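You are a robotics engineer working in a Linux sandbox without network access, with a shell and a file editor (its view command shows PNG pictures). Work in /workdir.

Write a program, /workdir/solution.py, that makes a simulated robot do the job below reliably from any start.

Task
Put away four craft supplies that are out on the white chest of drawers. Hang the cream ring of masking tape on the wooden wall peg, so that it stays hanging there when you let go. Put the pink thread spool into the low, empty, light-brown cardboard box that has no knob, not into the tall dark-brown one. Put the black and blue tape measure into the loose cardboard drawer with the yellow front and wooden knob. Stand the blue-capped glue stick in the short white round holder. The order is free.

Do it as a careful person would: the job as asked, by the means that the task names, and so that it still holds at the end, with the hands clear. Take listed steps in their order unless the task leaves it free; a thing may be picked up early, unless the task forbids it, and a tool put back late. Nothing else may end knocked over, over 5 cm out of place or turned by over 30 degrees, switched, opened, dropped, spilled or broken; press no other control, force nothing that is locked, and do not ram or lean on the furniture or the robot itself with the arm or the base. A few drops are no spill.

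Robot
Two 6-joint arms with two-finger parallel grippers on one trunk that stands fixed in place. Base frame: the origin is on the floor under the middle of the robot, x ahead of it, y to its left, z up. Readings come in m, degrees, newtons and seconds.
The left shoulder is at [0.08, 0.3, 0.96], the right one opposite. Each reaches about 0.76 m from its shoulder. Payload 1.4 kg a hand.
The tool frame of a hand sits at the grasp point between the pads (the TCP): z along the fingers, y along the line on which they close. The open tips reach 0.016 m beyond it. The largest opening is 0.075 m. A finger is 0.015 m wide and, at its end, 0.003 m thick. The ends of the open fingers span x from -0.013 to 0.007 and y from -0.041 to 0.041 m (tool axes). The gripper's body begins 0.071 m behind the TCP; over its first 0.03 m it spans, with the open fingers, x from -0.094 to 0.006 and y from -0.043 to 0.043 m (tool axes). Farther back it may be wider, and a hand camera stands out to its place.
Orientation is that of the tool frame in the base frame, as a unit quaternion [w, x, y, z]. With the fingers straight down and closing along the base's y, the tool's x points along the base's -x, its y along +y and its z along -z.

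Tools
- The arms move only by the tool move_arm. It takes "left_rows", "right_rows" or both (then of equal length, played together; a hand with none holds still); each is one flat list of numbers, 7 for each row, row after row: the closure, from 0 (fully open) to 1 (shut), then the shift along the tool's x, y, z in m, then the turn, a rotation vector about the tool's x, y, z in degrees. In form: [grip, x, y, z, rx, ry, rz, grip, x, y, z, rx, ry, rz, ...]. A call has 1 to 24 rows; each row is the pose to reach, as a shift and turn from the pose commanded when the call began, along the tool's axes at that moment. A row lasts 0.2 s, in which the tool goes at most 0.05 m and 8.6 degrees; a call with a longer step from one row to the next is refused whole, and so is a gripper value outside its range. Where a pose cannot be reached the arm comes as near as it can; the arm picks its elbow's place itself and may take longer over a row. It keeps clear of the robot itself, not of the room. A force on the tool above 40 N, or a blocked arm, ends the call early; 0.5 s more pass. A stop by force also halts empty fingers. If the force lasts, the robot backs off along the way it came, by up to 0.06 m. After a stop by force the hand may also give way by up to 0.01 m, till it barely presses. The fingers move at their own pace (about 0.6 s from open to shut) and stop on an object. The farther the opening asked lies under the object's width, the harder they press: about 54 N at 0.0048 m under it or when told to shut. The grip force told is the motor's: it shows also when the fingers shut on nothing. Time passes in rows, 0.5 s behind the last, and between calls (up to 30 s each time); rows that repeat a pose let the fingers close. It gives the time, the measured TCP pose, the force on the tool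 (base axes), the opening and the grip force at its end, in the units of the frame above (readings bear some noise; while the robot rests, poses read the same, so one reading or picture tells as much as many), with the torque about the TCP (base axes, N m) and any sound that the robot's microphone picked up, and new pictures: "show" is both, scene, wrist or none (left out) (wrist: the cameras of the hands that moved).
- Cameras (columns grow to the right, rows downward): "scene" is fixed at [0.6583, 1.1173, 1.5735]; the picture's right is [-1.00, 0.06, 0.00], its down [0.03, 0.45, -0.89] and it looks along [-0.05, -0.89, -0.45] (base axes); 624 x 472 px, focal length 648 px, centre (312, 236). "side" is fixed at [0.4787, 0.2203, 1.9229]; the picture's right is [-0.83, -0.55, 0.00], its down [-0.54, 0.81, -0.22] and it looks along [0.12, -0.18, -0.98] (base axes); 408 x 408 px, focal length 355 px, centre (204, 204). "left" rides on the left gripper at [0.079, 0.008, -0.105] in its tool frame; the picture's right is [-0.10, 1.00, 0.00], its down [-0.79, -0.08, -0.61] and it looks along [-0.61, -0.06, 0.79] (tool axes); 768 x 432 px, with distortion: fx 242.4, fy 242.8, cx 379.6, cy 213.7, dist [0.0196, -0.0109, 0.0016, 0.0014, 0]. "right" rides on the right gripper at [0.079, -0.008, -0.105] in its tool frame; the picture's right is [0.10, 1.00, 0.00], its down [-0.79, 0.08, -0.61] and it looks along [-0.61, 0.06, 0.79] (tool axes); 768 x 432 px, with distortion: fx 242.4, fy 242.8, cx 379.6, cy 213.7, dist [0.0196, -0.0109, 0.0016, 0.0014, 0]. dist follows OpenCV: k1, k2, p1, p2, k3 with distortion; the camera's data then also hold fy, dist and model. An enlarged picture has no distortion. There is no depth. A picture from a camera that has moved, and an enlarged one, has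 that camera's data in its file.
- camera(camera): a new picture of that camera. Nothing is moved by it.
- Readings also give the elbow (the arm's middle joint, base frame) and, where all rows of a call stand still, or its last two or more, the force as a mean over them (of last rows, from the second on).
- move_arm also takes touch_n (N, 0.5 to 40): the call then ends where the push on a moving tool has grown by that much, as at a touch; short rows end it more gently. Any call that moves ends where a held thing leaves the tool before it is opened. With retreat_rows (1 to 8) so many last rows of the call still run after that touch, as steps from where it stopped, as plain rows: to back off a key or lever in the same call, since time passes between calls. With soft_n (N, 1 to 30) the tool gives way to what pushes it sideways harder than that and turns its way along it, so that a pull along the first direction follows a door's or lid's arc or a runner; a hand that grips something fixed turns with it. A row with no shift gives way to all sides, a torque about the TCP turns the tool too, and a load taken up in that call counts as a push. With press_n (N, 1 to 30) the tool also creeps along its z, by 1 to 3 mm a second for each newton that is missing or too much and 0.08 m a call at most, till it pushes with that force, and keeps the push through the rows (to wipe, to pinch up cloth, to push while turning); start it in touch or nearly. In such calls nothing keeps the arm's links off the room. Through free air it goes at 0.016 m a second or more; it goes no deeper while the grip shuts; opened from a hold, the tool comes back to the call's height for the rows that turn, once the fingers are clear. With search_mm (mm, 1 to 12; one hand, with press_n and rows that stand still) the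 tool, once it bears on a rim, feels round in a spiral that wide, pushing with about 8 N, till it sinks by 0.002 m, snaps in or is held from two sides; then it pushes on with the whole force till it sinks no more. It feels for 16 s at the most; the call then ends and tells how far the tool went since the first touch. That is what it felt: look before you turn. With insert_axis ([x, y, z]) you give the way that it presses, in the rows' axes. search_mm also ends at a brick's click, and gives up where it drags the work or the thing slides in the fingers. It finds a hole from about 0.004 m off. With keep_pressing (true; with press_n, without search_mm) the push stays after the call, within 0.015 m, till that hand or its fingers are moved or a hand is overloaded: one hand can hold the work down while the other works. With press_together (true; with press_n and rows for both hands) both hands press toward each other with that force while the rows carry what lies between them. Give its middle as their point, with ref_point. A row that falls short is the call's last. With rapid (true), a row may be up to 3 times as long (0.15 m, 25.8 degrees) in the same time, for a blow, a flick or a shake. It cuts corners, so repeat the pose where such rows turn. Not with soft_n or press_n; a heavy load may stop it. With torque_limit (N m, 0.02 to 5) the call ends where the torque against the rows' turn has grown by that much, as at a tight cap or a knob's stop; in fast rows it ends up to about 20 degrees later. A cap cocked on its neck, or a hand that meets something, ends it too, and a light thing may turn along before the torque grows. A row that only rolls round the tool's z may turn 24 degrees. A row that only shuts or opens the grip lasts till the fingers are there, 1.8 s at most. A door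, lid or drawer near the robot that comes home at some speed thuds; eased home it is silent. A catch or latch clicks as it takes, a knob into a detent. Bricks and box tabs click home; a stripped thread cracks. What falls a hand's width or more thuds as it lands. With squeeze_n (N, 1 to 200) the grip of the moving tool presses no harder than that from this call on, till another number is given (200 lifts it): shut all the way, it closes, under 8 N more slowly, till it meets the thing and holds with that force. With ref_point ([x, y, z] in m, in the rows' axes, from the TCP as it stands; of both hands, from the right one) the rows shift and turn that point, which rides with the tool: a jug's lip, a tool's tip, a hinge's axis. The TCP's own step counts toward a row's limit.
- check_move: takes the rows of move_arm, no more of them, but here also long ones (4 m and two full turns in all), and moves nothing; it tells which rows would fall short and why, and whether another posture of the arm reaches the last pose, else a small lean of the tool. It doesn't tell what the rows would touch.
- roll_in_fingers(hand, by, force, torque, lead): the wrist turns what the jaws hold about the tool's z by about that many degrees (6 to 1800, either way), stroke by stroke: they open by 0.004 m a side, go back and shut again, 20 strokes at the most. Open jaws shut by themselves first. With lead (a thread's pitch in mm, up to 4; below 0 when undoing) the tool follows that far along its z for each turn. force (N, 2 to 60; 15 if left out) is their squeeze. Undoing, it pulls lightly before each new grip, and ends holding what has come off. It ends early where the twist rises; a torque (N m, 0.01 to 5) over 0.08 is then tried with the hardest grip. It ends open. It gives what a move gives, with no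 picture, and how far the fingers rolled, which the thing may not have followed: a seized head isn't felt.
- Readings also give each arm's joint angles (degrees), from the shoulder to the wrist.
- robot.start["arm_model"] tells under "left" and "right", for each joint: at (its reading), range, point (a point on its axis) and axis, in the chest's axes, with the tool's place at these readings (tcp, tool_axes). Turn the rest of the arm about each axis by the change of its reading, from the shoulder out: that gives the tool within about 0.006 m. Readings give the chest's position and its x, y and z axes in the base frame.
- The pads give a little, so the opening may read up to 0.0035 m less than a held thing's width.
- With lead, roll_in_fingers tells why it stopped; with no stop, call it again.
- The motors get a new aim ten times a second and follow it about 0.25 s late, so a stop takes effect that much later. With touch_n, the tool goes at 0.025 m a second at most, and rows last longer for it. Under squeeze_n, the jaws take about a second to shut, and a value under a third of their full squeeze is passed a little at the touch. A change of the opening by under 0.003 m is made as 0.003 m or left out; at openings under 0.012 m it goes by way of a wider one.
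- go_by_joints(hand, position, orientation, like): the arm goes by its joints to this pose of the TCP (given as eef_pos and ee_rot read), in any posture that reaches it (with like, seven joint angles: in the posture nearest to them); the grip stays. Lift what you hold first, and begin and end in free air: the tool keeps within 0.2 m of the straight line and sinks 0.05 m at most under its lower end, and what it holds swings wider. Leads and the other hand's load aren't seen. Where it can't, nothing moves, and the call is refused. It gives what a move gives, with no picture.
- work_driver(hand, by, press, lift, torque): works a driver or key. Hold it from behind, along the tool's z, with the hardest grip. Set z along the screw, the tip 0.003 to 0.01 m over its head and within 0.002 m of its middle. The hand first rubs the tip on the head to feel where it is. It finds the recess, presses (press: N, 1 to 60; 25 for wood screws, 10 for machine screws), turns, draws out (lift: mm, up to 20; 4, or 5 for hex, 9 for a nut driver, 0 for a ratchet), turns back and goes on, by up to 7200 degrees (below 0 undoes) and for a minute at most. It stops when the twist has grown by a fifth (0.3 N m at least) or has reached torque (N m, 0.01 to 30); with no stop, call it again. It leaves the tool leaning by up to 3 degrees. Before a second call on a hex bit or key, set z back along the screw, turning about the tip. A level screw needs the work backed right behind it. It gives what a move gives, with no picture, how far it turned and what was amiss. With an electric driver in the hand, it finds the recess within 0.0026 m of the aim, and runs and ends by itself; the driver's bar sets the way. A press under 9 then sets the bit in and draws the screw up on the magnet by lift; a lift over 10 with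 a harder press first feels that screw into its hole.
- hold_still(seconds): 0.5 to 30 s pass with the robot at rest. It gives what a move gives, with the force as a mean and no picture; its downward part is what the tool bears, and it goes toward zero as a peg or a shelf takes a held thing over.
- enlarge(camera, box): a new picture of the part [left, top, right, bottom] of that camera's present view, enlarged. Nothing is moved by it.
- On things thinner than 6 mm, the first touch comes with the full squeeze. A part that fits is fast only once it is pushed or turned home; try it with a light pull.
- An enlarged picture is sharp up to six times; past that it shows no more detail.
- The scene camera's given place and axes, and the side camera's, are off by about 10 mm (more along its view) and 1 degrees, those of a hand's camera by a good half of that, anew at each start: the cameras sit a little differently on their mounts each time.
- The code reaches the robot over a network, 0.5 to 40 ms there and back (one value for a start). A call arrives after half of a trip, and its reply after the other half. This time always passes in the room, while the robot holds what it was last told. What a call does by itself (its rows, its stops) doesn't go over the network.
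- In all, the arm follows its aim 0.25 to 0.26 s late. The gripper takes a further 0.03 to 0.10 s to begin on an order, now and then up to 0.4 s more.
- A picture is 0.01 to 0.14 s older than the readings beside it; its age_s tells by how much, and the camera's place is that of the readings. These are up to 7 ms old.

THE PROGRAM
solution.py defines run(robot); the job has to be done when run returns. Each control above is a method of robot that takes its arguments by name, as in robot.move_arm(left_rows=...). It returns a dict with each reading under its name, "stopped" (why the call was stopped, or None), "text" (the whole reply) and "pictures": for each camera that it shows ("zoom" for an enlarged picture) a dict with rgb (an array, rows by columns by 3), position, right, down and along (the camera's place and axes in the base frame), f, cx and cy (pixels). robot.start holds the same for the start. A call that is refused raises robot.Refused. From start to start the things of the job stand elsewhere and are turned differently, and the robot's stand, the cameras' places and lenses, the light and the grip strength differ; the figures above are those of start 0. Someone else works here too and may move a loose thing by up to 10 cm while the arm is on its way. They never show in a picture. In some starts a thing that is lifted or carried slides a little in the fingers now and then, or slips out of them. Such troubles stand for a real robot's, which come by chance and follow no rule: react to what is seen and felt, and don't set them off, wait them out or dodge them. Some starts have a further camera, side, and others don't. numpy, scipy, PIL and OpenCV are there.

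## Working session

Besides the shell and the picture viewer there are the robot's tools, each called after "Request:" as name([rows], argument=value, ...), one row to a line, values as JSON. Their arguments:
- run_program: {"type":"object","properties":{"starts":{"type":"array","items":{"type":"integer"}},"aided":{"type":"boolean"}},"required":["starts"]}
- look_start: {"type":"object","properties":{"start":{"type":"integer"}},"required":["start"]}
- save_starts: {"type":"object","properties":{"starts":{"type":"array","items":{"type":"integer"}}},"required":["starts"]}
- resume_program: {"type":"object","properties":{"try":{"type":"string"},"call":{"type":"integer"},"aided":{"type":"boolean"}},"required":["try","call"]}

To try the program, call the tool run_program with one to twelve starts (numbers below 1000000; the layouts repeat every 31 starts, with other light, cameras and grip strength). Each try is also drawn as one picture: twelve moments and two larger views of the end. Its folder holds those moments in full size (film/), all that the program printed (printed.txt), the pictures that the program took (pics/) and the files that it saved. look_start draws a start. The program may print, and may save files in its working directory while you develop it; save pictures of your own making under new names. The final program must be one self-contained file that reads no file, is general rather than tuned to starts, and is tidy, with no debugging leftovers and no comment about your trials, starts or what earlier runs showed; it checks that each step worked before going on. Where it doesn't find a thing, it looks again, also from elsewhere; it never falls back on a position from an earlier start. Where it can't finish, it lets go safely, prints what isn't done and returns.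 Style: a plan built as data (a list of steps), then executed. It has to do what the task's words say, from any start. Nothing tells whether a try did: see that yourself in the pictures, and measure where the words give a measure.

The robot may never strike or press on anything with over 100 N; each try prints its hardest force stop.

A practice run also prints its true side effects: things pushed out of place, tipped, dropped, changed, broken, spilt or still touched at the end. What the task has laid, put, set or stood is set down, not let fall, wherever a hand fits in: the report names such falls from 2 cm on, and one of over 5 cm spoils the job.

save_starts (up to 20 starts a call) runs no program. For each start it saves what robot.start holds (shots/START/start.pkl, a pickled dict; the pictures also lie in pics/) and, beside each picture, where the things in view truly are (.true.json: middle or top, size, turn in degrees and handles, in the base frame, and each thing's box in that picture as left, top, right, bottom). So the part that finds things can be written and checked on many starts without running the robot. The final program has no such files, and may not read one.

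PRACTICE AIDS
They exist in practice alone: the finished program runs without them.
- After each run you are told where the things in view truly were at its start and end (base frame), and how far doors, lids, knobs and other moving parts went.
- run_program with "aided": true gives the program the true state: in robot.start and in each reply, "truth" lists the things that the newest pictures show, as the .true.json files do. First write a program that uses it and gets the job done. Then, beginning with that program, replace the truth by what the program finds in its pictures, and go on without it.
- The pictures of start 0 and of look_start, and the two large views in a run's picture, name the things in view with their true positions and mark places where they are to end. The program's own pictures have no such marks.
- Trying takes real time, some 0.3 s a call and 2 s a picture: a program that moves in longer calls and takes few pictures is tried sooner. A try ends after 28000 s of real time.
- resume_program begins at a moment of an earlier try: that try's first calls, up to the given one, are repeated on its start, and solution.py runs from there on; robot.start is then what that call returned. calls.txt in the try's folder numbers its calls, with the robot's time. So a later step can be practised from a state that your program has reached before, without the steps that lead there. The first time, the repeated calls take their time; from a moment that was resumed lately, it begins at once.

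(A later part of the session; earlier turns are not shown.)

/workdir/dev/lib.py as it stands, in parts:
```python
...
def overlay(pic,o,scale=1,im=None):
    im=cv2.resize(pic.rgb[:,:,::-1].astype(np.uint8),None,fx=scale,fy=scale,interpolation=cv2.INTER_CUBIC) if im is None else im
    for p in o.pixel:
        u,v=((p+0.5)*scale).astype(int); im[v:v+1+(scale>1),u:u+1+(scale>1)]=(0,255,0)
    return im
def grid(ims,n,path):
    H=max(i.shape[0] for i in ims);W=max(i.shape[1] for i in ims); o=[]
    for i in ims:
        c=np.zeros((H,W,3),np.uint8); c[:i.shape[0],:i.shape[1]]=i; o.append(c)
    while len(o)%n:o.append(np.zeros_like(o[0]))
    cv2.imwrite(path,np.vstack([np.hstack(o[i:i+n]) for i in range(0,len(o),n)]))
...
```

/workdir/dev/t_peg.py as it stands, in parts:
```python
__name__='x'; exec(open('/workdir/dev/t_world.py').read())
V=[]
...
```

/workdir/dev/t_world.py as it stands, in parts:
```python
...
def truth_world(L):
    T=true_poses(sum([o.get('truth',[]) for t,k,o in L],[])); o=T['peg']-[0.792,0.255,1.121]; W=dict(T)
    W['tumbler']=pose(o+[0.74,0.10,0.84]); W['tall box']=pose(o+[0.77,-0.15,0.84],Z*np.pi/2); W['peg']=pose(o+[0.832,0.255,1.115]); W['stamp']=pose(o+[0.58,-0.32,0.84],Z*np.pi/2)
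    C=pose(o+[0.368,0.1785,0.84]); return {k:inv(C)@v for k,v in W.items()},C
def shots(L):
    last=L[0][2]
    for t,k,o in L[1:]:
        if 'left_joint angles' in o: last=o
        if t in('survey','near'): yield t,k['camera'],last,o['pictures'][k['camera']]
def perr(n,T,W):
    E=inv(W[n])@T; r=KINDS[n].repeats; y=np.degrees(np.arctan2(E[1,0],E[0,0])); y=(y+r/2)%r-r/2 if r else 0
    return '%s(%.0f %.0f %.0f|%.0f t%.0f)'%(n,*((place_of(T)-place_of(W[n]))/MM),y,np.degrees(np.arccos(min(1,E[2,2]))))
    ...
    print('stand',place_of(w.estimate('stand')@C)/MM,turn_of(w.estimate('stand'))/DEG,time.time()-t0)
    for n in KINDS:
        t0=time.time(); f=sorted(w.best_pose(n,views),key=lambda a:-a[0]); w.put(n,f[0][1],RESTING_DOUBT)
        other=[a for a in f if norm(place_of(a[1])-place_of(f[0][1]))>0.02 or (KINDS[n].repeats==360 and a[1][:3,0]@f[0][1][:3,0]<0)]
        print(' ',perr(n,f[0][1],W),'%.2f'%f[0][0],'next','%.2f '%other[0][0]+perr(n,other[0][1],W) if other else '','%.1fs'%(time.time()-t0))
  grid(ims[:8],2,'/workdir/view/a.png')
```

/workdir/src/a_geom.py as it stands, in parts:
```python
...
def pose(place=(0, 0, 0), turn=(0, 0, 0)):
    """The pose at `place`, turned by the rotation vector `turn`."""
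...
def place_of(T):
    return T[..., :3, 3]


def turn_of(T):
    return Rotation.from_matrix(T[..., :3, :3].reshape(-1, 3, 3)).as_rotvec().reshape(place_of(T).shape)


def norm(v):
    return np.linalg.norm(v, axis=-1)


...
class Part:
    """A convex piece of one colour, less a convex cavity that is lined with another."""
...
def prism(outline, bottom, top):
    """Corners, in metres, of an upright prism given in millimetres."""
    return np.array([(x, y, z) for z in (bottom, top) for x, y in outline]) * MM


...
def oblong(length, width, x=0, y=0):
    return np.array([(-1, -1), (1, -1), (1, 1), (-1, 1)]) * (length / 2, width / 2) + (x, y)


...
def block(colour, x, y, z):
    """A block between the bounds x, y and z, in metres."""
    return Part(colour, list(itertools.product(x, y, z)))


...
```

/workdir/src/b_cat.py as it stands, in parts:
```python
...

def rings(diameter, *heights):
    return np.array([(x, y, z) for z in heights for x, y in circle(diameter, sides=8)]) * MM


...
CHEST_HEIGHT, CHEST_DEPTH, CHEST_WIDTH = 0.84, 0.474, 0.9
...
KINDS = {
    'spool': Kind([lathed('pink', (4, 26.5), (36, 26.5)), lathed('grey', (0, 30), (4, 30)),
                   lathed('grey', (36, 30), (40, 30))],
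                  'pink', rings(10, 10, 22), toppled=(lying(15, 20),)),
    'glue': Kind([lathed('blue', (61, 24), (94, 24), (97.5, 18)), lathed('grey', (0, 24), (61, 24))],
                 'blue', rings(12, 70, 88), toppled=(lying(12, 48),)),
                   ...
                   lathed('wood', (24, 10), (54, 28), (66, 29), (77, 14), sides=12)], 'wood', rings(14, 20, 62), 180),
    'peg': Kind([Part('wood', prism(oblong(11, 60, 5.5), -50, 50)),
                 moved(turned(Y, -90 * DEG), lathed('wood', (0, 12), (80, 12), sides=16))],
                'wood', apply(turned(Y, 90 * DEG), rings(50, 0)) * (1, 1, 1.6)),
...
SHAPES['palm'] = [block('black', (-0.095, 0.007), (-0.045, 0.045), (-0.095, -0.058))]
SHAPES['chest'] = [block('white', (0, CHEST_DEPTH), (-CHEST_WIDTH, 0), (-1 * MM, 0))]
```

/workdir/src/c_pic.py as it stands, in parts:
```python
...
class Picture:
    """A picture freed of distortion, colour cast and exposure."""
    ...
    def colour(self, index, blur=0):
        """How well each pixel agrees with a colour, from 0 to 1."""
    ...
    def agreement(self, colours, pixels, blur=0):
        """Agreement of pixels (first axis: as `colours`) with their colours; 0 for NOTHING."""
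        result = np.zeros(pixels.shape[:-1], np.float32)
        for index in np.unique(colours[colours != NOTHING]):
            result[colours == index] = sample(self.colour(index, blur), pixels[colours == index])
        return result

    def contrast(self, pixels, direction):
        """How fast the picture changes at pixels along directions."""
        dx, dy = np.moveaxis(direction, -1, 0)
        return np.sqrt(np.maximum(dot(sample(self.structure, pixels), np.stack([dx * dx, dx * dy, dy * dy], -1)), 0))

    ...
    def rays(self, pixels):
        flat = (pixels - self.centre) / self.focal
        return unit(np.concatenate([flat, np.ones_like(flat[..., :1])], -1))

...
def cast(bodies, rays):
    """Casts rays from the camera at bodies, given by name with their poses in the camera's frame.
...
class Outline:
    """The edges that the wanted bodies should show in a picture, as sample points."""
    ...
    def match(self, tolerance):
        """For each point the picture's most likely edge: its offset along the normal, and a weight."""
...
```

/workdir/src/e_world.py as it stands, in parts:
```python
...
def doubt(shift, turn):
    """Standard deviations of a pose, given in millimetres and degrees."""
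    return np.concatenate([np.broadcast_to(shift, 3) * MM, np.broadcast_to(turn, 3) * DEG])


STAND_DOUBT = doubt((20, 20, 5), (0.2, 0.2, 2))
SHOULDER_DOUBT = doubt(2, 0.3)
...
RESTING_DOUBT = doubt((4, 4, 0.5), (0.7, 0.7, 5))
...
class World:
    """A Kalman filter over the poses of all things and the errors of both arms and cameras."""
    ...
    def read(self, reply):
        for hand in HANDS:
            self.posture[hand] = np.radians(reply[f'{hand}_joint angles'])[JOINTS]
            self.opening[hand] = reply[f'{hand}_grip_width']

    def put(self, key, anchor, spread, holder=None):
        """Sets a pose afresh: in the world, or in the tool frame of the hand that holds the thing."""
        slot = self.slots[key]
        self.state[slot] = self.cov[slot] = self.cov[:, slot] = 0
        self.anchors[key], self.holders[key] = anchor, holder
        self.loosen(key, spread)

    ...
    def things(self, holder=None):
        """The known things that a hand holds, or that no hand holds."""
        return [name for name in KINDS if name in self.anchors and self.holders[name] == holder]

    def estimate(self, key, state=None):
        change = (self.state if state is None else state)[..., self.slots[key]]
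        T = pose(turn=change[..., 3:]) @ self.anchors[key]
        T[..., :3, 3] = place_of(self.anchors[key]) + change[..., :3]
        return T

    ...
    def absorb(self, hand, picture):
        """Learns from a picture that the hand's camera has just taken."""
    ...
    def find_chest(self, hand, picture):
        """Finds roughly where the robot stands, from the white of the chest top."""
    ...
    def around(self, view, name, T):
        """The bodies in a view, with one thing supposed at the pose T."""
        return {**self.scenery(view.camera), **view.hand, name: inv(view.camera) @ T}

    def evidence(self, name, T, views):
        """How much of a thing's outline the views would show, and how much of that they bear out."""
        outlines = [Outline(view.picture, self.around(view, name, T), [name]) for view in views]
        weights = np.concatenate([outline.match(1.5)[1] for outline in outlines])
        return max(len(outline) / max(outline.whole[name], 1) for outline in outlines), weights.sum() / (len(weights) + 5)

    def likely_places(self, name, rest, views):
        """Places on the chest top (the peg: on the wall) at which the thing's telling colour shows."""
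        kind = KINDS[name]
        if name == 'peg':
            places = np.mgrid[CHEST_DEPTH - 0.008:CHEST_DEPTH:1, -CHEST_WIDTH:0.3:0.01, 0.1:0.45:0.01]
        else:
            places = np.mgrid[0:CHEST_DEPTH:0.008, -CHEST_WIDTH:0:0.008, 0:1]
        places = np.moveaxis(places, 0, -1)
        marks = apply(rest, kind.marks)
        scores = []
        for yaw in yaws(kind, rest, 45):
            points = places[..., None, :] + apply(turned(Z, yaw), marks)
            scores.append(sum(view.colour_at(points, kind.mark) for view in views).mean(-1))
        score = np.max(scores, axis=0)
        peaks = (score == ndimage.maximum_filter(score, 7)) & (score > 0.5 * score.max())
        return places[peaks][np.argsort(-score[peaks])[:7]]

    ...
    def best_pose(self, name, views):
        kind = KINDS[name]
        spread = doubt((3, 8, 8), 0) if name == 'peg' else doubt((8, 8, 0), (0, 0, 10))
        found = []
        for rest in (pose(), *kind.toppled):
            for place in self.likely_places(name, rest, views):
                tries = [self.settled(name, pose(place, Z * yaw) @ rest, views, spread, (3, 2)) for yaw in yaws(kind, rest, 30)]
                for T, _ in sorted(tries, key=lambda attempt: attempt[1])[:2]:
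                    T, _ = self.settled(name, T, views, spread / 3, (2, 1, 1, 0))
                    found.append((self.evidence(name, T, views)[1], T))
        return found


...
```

```bash
cd /workdir; export OMP_NUM_THREADS=1 OPENBLAS_NUM_THREADS=1
python - <<'E'
s=open('src/b_cat.py').read()
s=s.replace("Part('wood', prism(oblong(11, 60, 5.5), -50, 50))","Part('wood', prism(oblong(8, 60, 4), -57, 43))").replace("(0, 12), (80, 12)","(0, 12), (86, 12)")
open('src/b_cat.py','w').write(s)
s=open('dev/t_world.py').read()
s=s.replace("pose(o+[0.832,0.255,1.115])","pose(o+[0.839,0.255,1.116])")
open('dev/t_world.py','w').write(s)
s=open('src/e_world.py').read()
a=s.index('    def evidence'); b=s.index('    def likely_places')
s=s[:a]+'''    def evidence(self, name, T, views):
        """How much of a thing the views would show at T, and how well they bear out its edges and colours."""
        shown, edges, colours = 0, [], []
        for view in views:
            bodies = self.around(view, name, T)
            outline = Outline(view.picture, bodies, [name])
            if len(outline) > 8:
                shown = max(shown, len(outline) / outline.whole[name])
                edges.append(outline.match(1.5)[1])
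                colours.append(view.picture.colouring(bodies, name, outline.pixel))
        return (shown, *(np.concatenate([[0] * 3, *values]).mean() for values in (edges, colours)))

'''+s[b:]
s=s.replace("found.append((self.evidence(name, T, views)[1], T))","e = self.evidence(name, T, views); found.append((e[1] * e[2], T, e))")
s=s.replace("CHEST_DEPTH - 0.008:CHEST_DEPTH:1","CHEST_DEPTH:1")
open('src/e_world.py','w').write(s)
s=open('src/c_pic.py').read()
s=s.replace('''    def contrast(self''','''    def colouring(self, bodies, name, outline):
        """Agreement with a body's colours at pixels spread over the part of it that should show."""
        low, high = outline.min(0), outline.max(0)
        pixels = np.mgrid[low[0]:high[0]:20j, low[1]:high[1]:20j].reshape(2, -1).T
        _, colours, owners = cast(bodies, self.rays(pixels))
        return self.agreement(colours, pixels)[owners == list(bodies).index(name)]

    def contrast(self''')
open('src/c_pic.py','w').write(s)
s=open('dev/t_world.py').read()
a=s.index("    for n in KINDS:\n        t0")
s=s[:a]+'''    for n in KINDS:
        t0=time.time(); f=sorted(w.best_pose(n,views),key=lambda a:-a[0]); w.put(n,f[0][1],RESTING_DOUBT)
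        other=[a for a in f if norm(place_of(a[1])-place_of(f[0][1]))>0.04]
        print(' ',perr(n,f[0][1],W),'%.2f %.2f'%f[0][2][1:],'next','%.2f %.2f '%other[0][2][1:]+perr(n,other[0][1],W) if other else '')
    for t,h,rep,d in S:
        if t!='near': continue
        w.read(rep); p=Picture(d); v=w.absorb(h,p); E={n:w.evidence(n,w.estimate(n),[v]) for n in KINDS}
        print(h[0],' '.join('%s %.1f/%.2f/%.2f'%(n[:3],*e) for n,e in E.items() if e[0]>0.3))
    print(*[perr(n,w.estimate(n),W) for n in KINDS])
'''
open('dev/t_world.py','w').write(s)
E
(ulimit -v 2500000; timeout 400 python dev/t_world.py 0 1 22)
```

```text
stand [-16.472  -1.636   0.   ] [ 0.     0.    -0.529]
stand [-3.629 -1.652  4.771] [ 0.009 -0.041 -0.289] 1.3785209655761719
  spool(7 -5 0|0 t0) 0.36 0.73 next 0.12 0.52 spool(-36 3 15|0 t90)
  glue(1 -5 0|0 t0) 0.51 0.84 next 0.11 0.73 glue(-52 -12 12|0 t90)
  measure(1 -2 0|-0 t0) 0.43 0.67 next 0.21 0.51 measure(123 -561 16|-89 t90)
  ring(5 -1 0|0 t0) 0.48 0.84 next 0.02 0.41 ring(-210 -318 0|0 t0)
  tumbler(10 -2 0|0 t0) 0.48 0.94 next 
  holder(3 -9 0|0 t0) 0.39 0.90 next 0.10 0.65 holder(65 -119 0|0 t0)
  tall box(12 -6 -0|-1 t0) 0.37 0.75 next 
  drawer(0 -3 0|-0 t0) 0.51 0.90 next 0.42 0.86 drawer(175 -198 0|91 t0)
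  box(6 -6 0|-1 t0) 0.56 0.92 next 0.35 0.92 box(-168 188 0|-90 t0)
  stamp(5 -10 0|8 t0) 0.38 0.73 next 0.17 0.74 stamp(13 174 0|-3 t0)
  peg(10 2 6|0 t0) 0.49 0.85 next 
l spo 0.5/0.31/0.78 glu 0.9/0.49/0.86 mea 0.8/0.34/0.82 rin 0.9/0.45/0.78 tum 0.7/0.38/0.85 hol 0.7/0.41/0.93 dra 0.7/0.59/0.89 box 0.4/0.58/0.82 sta 0.7/0.38/0.73 peg 0.3/0.48/0.95
l spo 0.6/0.35/0.83 glu 0.8/0.38/0.89 mea 0.8/0.55/0.92 rin 0.9/0.41/0.69 tum 0.4/0.44/0.89 hol 0.4/0.51/0.92 dra 0.7/0.55/0.86 box 0.7/0.55/0.87 sta 0.5/0.21/0.80
l tum 0.4/0.51/0.91 tal 0.4/0.43/0.77 peg 1.0/0.36/0.92
l peg 1.0/0.47/0.93
r spo 0.7/0.25/0.58 glu 0.5/0.36/0.69 mea 0.8/0.60/0.74 rin 0.8/0.58/0.84 tum 0.5/0.52/0.96 hol 0.6/0.54/0.96 tal 0.3/0.36/0.80 dra 0.7/0.50/0.95 box 0.7/0.60/0.94 sta 0.9/0.25/0.73
spool(2 -3 0|0 t0) glue(0 -3 -0|0 t0) measure(-1 -2 0|-1 t0) ring(2 -2 0|0 t1) tumbler(4 -2 -0|0 t0) holder(1 -4 0|0 t1) tall box(5 -6 0|-1 t0) drawer(0 -2 0|-0 t0) box(2 -4 -0|0 t0) stamp(2 -7 -0|12 t0) peg(7 -0 6|0 t0)
stand [-12.105   0.386   0.   ] [ 0.     0.    -1.824]
stand [-3.092 -4.976  4.782] [ 0.068 -0.052 -0.424] 1.3059704303741455
  spool(7 -7 0|0 t0) 0.29 0.69 next 0.09 0.47 spool(-35 0 15|0 t90)
  glue(1 -3 0|0 t0) 0.55 0.81 next 0.09 0.67 glue(-58 -9 12|0 t90)
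  measure(2 -1 -0|-0 t0) 0.41 0.59 next 0.14 0.43 measure(198 -523 16|-27 t90)
  ring(4 -1 0|0 t0) 0.42 0.70 next 0.05 0.39 ring(-180 -564 -0|0 t0)
  tumbler(7 -4 -0|0 t0) 0.41 0.92 next 
  holder(2 -6 0|0 t0) 0.39 0.81 next 0.07 0.63 holder(136 -33 0|0 t0)
  tall box(10 -7 0|-1 t0) 0.28 0.66 next 
  drawer(1 -2 0|-0 t0) 0.48 0.85 next 0.38 0.84 drawer(255 -266 0|65 t0)
  box(6 -7 0|-0 t0) 0.52 0.91 next 0.40 0.89 box(-246 259 0|-64 t0)
  stamp(4 -7 0|7 t0) 0.39 0.79 next 0.31 0.67 stamp(221 200 0|84 t0)
  peg(10 5 4|0 t0) 0.36 0.57 next 
l glu 0.8/0.56/0.90 mea 0.8/0.43/0.62 rin 0.9/0.47/0.77 tum 0.4/0.52/0.93 hol 0.8/0.48/0.97 dra 0.8/0.54/0.89 sta 0.7/0.42/0.77 peg 0.7/0.48/0.93
l spo 0.7/0.51/0.82 glu 0.8/0.51/0.87 mea 0.8/0.40/0.69 rin 0.8/0.39/0.63 tum 0.4/0.43/0.91 hol 0.6/0.55/0.97 dra 0.7/0.53/0.83 box 0.6/0.63/0.91 sta 0.5/0.23/0.81
l spo 0.5/0.46/0.81 glu 0.8/0.52/0.88 rin 0.4/0.32/0.51 tum 0.5/0.46/0.88 hol 0.8/0.47/0.96 tal 0.4/0.50/0.83 dra 0.8/0.51/0.89 box 0.5/0.54/0.84 sta 1.0/0.30/0.70
l spo 0.7/0.52/0.82 glu 0.8/0.49/0.87 rin 0.8/0.34/0.60 tum 0.5/0.43/0.85 hol 0.8/0.52/0.96 tal 0.4/0.46/0.80 dra 0.3/0.49/0.85 box 0.6/0.61/0.87 sta 1.0/0.29/0.74 peg 1.0/0.47/0.94
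l spo 0.7/0.46/0.77 glu 0.9/0.56/0.90 rin 0.4/0.45/0.78 tum 0.8/0.40/0.80 hol 0.7/0.45/0.95 tal 0.6/0.51/0.82 dra 0.6/0.58/0.88 box 0.6/0.50/0.82 sta 0.7/0.28/0.71
l tum 0.4/0.50/0.87 tal 0.4/0.55/0.84 peg 1.0/0.43/0.93
l peg 1.0/0.50/0.96
r spo 0.4/0.25/0.76 glu 0.9/0.47/0.70 mea 0.8/0.41/0.65 rin 0.5/0.55/0.89 tum 0.8/0.57/0.96 hol 0.8/0.34/0.86 dra 0.8/0.58/0.94 box 0.8/0.60/0.94 sta 0.9/0.29/0.73
r spo 0.6/0.36/0.82 glu 0.9/0.51/0.92 rin 0.9/0.57/0.86 tum 0.8/0.51/0.96 hol 0.8/0.26/0.62 tal 0.5/0.37/0.79 dra 0.3/0.43/0.94 box 0.8/0.61/0.95 sta 1.0/0.32/0.72 peg 1.0/0.47/0.86
r rin 0.8/0.44/0.66 tum 0.8/0.48/0.97 tal 0.6/0.36/0.77 box 0.4/0.53/0.97
r glu 0.3/0.61/0.95 mea 0.7/0.43/0.61 rin 0.8/0.43/0.69 tum 0.8/0.52/0.97 tal 0.6/0.25/0.72 dra 0.4/0.46/0.92 peg 0.8/0.43/0.75
r spo 0.7/0.32/0.83 glu 0.9/0.48/0.74 mea 0.8/0.46/0.68 rin 0.8/0.58/0.84 tum 0.5/0.56/0.98 hol 0.7/0.51/0.95 tal 0.4/0.33/0.75 dra 0.6/0.53/0.96 box 0.8/0.61/0.93 sta 0.9/0.25/0.73
spool(2 -3 0|0 t0) glue(0 -2 -0|0 t0) measure(1 -2 0|-1 t1) ring(1 -1 1|0 t1) tumbler(1 -1 1|0 t0) holder(0 -1 0|0 t1) tall box(2 -2 1|0 t1) drawer(-0 -2 0|-0 t0) box(2 -3 -0|-0 t0) stamp(1 -3 -0|8 t0) peg(3 -0 4|0 t0)
stand [40.3   51.496  0.   ] [ 0.     0.    -7.556]
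stand [14.887 19.073  2.154] [-0.072 -0.08  -4.483] 1.359515905380249
  spool(4 -12 0|0 t0) 0.10 0.64 next 
  glue(3 6 0|0 t0) 0.34 0.70 next 0.13 0.66 glue(-125 255 12|0 t90)
  measure(1 4 0|1 t0) 0.29 0.54 next 0.15 0.31 measure(178 -563 16|2 t90)
  ring(1 2 0|0 t0) 0.34 0.67 next 0.02 0.41 ring(-196 -192 0|0 t0)
  tumbler(-0 -1 0|0 t0) 0.28 0.88 next 
  holder(2 2 0|0 t0) 0.28 0.86 next 0.17 0.62 holder(196 -387 0|0 t0)
  tall box(14 2 0|1 t0) 0.22 0.64 next 
  drawer(201 -217 0|-10 t0) 0.39 0.80 next 0.33 0.78 drawer(1 5 0|1 t0)
  box(10 -0 -0|1 t0) 0.35 0.92 next 0.29 0.82 box(-193 225 0|10 t0)
  stamp(8 -3 0|7 t0) 0.28 0.56 next 0.08 0.46 stamp(-117 294 0|-83 t0)
  peg(0 8 -2|0 t0) 0.41 0.84 next 
l glu 0.9/0.23/0.55 mea 0.8/0.37/0.70 rin 0.9/0.41/0.78 tum 0.6/0.37/0.88 hol 0.8/0.09/0.81 sta 0.9/0.09/0.37
l spo 0.7/0.24/0.83 glu 0.9/0.17/0.53 mea 0.7/0.38/0.85 rin 0.8/0.42/0.73 tum 0.4/0.39/0.87 hol 0.4/0.07/0.88 dra 0.5/0.08/0.64 sta 0.8/0.06/0.37
l spo 0.7/0.26/0.82 glu 0.9/0.17/0.59 rin 0.9/0.38/0.70 tum 0.6/0.47/0.86 hol 0.8/0.08/0.82 tal 0.3/0.26/0.70 dra 0.6/0.09/0.71 box 0.4/0.04/0.59 sta 1.0/0.10/0.44 peg 0.7/0.12/0.38
l spo 0.7/0.06/0.68 glu 0.9/0.42/0.88 rin 0.7/0.35/0.75 tum 0.8/0.44/0.76 hol 0.6/0.12/0.87 tal 0.6/0.25/0.77 dra 0.6/0.34/0.57 box 0.3/0.12/0.58
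l tum 0.4/0.01/0.61 tal 0.4/0.00/0.06 peg 0.8/0.02/0.12
l peg 0.9/0.34/0.89
r spo 0.6/0.02/0.60 glu 0.9/0.48/0.75 mea 0.8/0.46/0.62 rin 0.7/0.41/0.78 tum 0.8/0.52/0.93 hol 0.8/0.40/0.89 dra 0.6/0.36/0.85 sta 0.9/0.22/0.72
r spo 0.6/0.02/0.46 glu 0.9/0.48/0.90 rin 0.9/0.47/0.81 tum 0.8/0.53/0.94 hol 0.7/0.24/0.61 tal 0.5/0.32/0.73 dra 0.7/0.38/0.88 sta 0.9/0.27/0.69 peg 1.0/0.52/0.90
r rin 0.7/0.44/0.80 tum 0.8/0.51/0.94 tal 0.6/0.20/0.76 peg 0.6/0.49/0.81
r mea 0.8/0.30/0.37 rin 0.8/0.14/0.24 tum 0.8/0.51/0.88 tal 0.5/0.17/0.69 peg 1.0/0.40/0.70
r spo 0.7/0.07/0.64 glu 0.9/0.49/0.77 mea 0.8/0.48/0.71 rin 0.9/0.45/0.76 tum 0.5/0.55/0.93 hol 0.6/0.56/0.95 tal 0.4/0.28/0.80 dra 0.6/0.40/0.85 sta 0.8/0.20/0.71
spool(7 -9 0|0 t0) glue(-1 3 0|0 t1) measure(-2 3 -0|-1 t0) ring(-0 1 0|0 t0) tumbler(-3 1 -0|0 t1) holder(-1 3 0|0 t1) tall box(7 1 0|5 t1) drawer(193 -218 -0|-10 t0) box(7 2 -0|-1 t0) stamp(5 0 -0|14 t0) peg(3 11 -1|0 t0)
```

```bash
cd /workdir; export OMP_NUM_THREADS=1 OPENBLAS_NUM_THREADS=1
cat > dev/t_lock.py <<'E'
__name__='x'; exec(open('/workdir/dev/t_world.py').read())
ims=[]
for s in (22,0,8):
    L=pickle.load(open(f'/workdir/runs/005_start{s}/log.pkl','rb')); W,C=truth_world(L); S=list(shots(L)); w=World(L[0][2])
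    t,h,rep,d=[x for x in S if x[0]=='survey'][2]; w.read(rep); p=Picture(d); w.find_chest(h,p)
    wm=cv2.cvtColor((p.colour(0)*255).astype(np.uint8),cv2.COLOR_GRAY2BGR); wm=overlay(p,Outline(p,w.bodies(h),['chest']),1,wm)
    w.absorb(h,p); ims+=[overlay(p,Outline(p,w.bodies(h),['chest',*FINGERS])),wm]
grid(ims,2,'/workdir/view/a.png')
E
(ulimit -v 2500000; timeout 400 python dev/t_lock.py)
```

```text
(no output)
```

View /workdir/view/a.png

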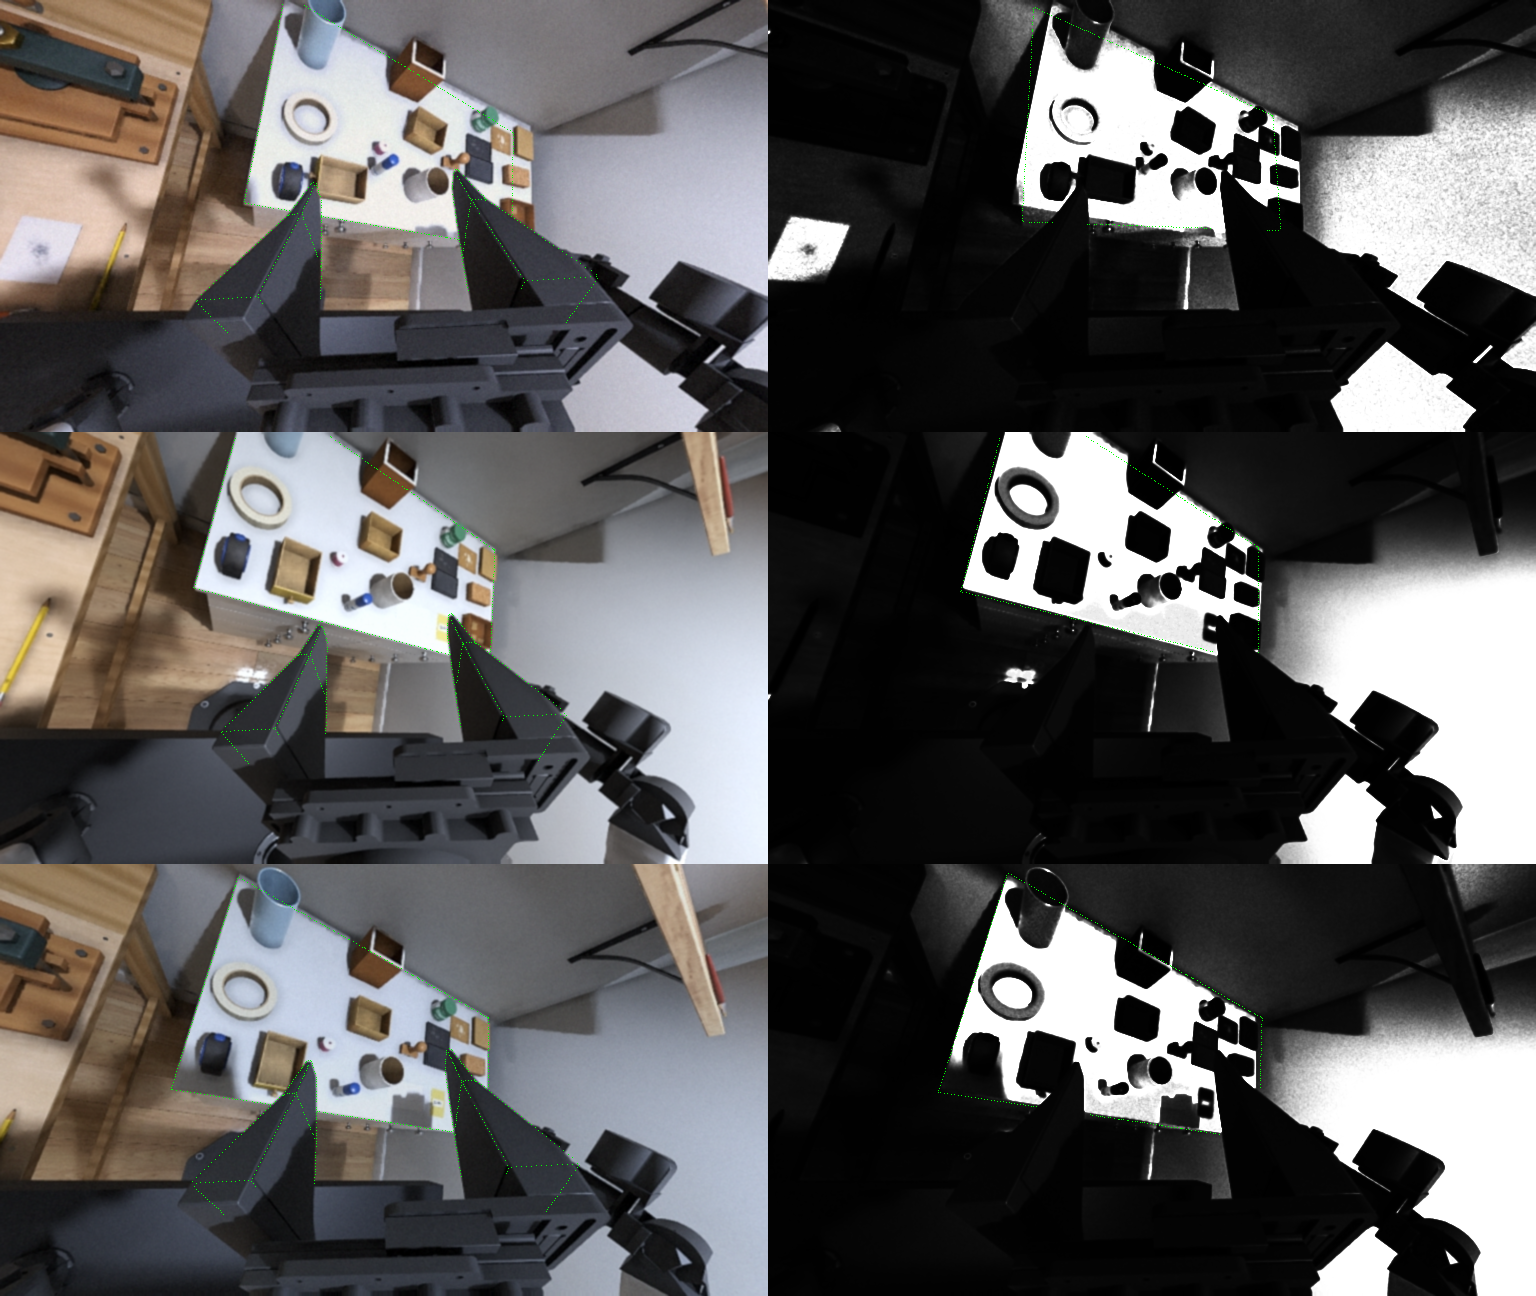

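```bash
cd /workdir; export OMP_NUM_THREADS=1 OPENBLAS_NUM_THREADS=1
python - <<'E'
s=open('src/b_cat.py').read()
s=s.replace("SHAPES['chest'] = [block('white', (0, CHEST_DEPTH), (-CHEST_WIDTH, 0), (-1 * MM, 0))]\n","SHAPES['chest'] = [chest_top()]\n")
s=s.replace('''def rings(''','''def chest_top():
    """The top of the chest, with the only two edges that stand out sharply: the front and the left."""
    top = block('white', (0, CHEST_DEPTH), (-CHEST_WIDTH, 0), (-0.5 * MM, 0))
    top.outer.edges = top.outer.edges[(top.outer.edges[:, 0, :2] == 0).any(1)]
    return top


def rings(''')
open('src/b_cat.py','w').write(s)
s=open('src/e_world.py').read()
s=s.replace("STAND_DOUBT = doubt((20, 20, 5), (0.2, 0.2, 2))","STAND_DOUBT = doubt((30, 30, 4), (0.2, 0.2, 4))")
open('src/e_world.py','w').write(s)
E
cat > dev/t_survey.py <<'E'
__name__='x'; exec(open('/workdir/dev/t_world.py').read())
def rms(w,W): return ' '.join('%s %.0f'%(n[:3],norm(place_of(w.estimate(n))-place_of(W[n]))/MM) for n in w.things())
for s in sys.argv[1:]:
    L=pickle.load(open(f'/workdir/runs/005_start{s}/log.pkl','rb')); W,C=truth_world(L); S=list(shots(L)); w=World(L[0][2]); t0=time.time()
    sv=[x for x in S if x[0]=='survey']; sv=[(sv[i][1],sv[i][2],Picture(sv[i][3])) for i in (2,0,7,8)]
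    w.read(sv[0][1]); w.find_chest('left',sv[0][2])
    def run():
        V=[]
        for h,rep,p in sv: w.read(rep); V.append(w.absorb(h,p))
        return V
    run(); views=run()
    print(s,'stand',place_of(w.estimate('stand')@C)/MM,turn_of(w.estimate('stand'))/DEG)
    sc=[]
    for n in KINDS:
        f=sorted(w.best_pose(n,views),key=lambda a:-a[0]); w.put(n,f[0][1],doubt((10,10,10 if n=='peg' else .5),(.7,.7,5))); other=[a for a in f if norm(place_of(a[1])-place_of(f[0][1]))>0.04]
        sc.append('%s %.2f/%.2f'%(n[:3],f[0][0],other[0][0] if other else 0))
    print('  ',*sc); print('  ',rms(w,W)); views=run(); print('  ',rms(w,W),'| stand',place_of(w.estimate('stand')@C)/MM)
    print('  ',*['%s %.2f'%(n[:3],np.prod(w.evidence(n,w.estimate(n),views)[1:])) for n in KINDS],'%.0fs'%(time.time()-t0))
    for t,h,rep,d in S:
        if t=='near': w.read(rep); w.absorb(h,Picture(d))
    print('  ',rms(w,W))
E
(ulimit -v 2500000; timeout 400 python dev/t_survey.py 0 1 3 8 9 22)
```

```text
0 stand [-3.484  3.423  1.405] [ 0.003 -0.048  0.547]
   spo 0.21/0.06 glu 0.36/0.08 mea 0.28/0.08 rin 0.39/0.01 tum 0.45/0.00 hol 0.28/0.06 tal 0.21/0.00 dra 0.45/0.34 box 0.46/0.26 sta 0.28/0.12 peg 0.39/0.00
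   spo 5 glu 5 mea 2 rin 4 tum 5 hol 7 tal 8 dra 2 box 3 sta 3 peg 10
   spo 4 glu 2 mea 1 rin 2 tum 2 hol 3 tal 3 dra 1 box 2 sta 3 peg 7 | stand [0.952 3.134 0.435]
   spo 0.30 glu 0.45 mea 0.29 rin 0.44 tum 0.52 hol 0.36 tal 0.33 dra 0.46 box 0.52 sta 0.29 peg 0.42 11s
   spo 2 glu 1 mea 1 rin 1 tum 1 hol 1 tal 1 dra 1 box 1 sta 1 peg 2
1 stand [ 1.01  -2.472  0.791] [ 0.028 -0.008 -0.401]
   spo 0.21/0.00 glu 0.40/0.06 mea 0.25/0.06 rin 0.31/0.02 tum 0.36/0.00 hol 0.29/0.04 tal 0.16/0.00 dra 0.39/0.29 box 0.41/0.31 sta 0.30/0.23 peg 0.21/0.00
   spo 4 glu 1 mea 1 rin 1 tum 3 hol 3 tal 6 dra 0 box 3 sta 4 peg 12
   spo 3 glu 1 mea 0 rin 0 tum 0 hol 1 tal 1 dra 1 box 1 sta 2 peg 1 | stand [-3.539  1.888  0.317]
   spo 0.27 glu 0.44 mea 0.25 rin 0.33 tum 0.45 hol 0.32 tal 0.24 dra 0.42 box 0.54 sta 0.34 peg 0.24 12s
   spo 0 glu 1 mea 1 rin 1 tum 2 hol 1 tal 2 dra 0 box 1 sta 1 peg 2
3 stand [-14.306   5.555   1.584] [-0.017 -0.072  1.18 ]
   spo 0.14/0.00 glu 0.33/0.09 mea 0.23/0.07 rin 0.35/0.00 tum 0.36/0.00 hol 0.27/0.05 tal 0.22/0.00 dra 0.43/0.33 box 0.43/0.27 sta 0.25/0.09 peg 0.44/0.00
   spo 4 glu 2 mea 1 rin 2 tum 3 hol 4 tal 2 dra 2 box 2 sta 1 peg 7
   spo 4 glu 1 mea 1 rin 1 tum 1 hol 1 tal 1 dra 0 box 1 sta 2 peg 4 | stand [-10.864   4.874   2.703]
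   spo 0.28 glu 0.44 mea 0.25 rin 0.41 tum 0.44 hol 0.37 tal 0.32 dra 0.46 box 0.49 sta 0.30 peg 0.46 11s
   spo 1 glu 1 mea 1 rin 1 tum 2 hol 0 tal 2 dra 0 box 1 sta 0 peg 1
8 stand [-6.435 -1.424  1.09 ] [ 0.016 -0.047  0.486]
   spo 0.25/0.00 glu 0.38/0.08 mea 0.28/0.09 rin 0.41/0.03 tum 0.40/0.00 hol 0.32/0.05 tal 0.22/0.00 dra 0.46/0.32 box 0.46/0.39 sta 0.31/0.09 peg 0.47/0.00
   spo 3 glu 2 mea 1 rin 0 tum 4 hol 5 tal 7 dra 2 box 4 sta 5 peg 7
   spo 2 glu 1 mea 1 rin 1 tum 1 hol 2 tal 2 dra 1 box 1 sta 2 peg 1 | stand [-6.407  1.215  1.26 ]
   spo 0.27 glu 0.39 mea 0.29 rin 0.44 tum 0.48 hol 0.34 tal 0.30 dra 0.47 box 0.53 sta 0.34 peg 0.49 11s
   spo 0 glu 0 mea 2 rin 1 tum 2 hol 1 tal 3 dra 2 box 1 sta 1 peg 2
9 stand [ 1.686 -6.706  0.335] [ 0.018 -0.047 -1.103]
   spo 0.15/0.00 glu 0.29/0.07 mea 0.26/0.05 rin 0.35/0.00 tum 0.36/0.00 hol 0.24/0.05 tal 0.22/0.00 dra 0.42/0.29 box 0.33/0.27 sta 0.20/0.06 peg 0.37/0.00
   spo 4 glu 2 mea 2 rin 3 tum 1 hol 4 tal 2 dra 3 box 2 sta 1 peg 11
   spo 3 glu 2 mea 1 rin 1 tum 1 hol 1 tal 1 dra 2 box 1 sta 1 peg 6 | stand [ 6.77  -9.349  0.609]
   spo 0.25 glu 0.43 mea 0.29 rin 0.45 tum 0.47 hol 0.37 tal 0.36 dra 0.48 box 0.52 sta 0.28 peg 0.38 12s
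   spo 1 glu 1 mea 1 rin 1 tum 2 hol 0 tal 2 dra 1 box 1 sta 0 peg 1
22 stand [4.484 3.174 0.837] [ 0.031 -0.094 -1.032]
   spo 0.17/0.00 glu 0.33/0.11 mea 0.22/0.05 rin 0.24/0.01 tum 0.41/0.00 hol 0.19/0.07 tal 0.15/0.00 dra 0.32/0.25 box 0.32/0.06 sta 0.16/0.11 peg 0.40/0.00
   spo 8 glu 1 mea 0 rin 0 tum 2 hol 4 tal 3 dra 0 box 1 sta 2 peg 8
   spo 4 glu 1 mea 0 rin 1 tum 0 hol 1 tal 1 dra 1 box 1 sta 2 peg 4 | stand [ 5.255 -1.592  1.575]
   spo 0.24 glu 0.49 mea 0.22 rin 0.26 tum 0.44 hol 0.34 tal 0.25 dra 0.36 box 0.50 sta 0.24 peg 0.42 12s
   spo 1 glu 0 mea 1 rin 1 tum 2 hol 1 tal 2 dra 1 box 1 sta 1 peg 2
```

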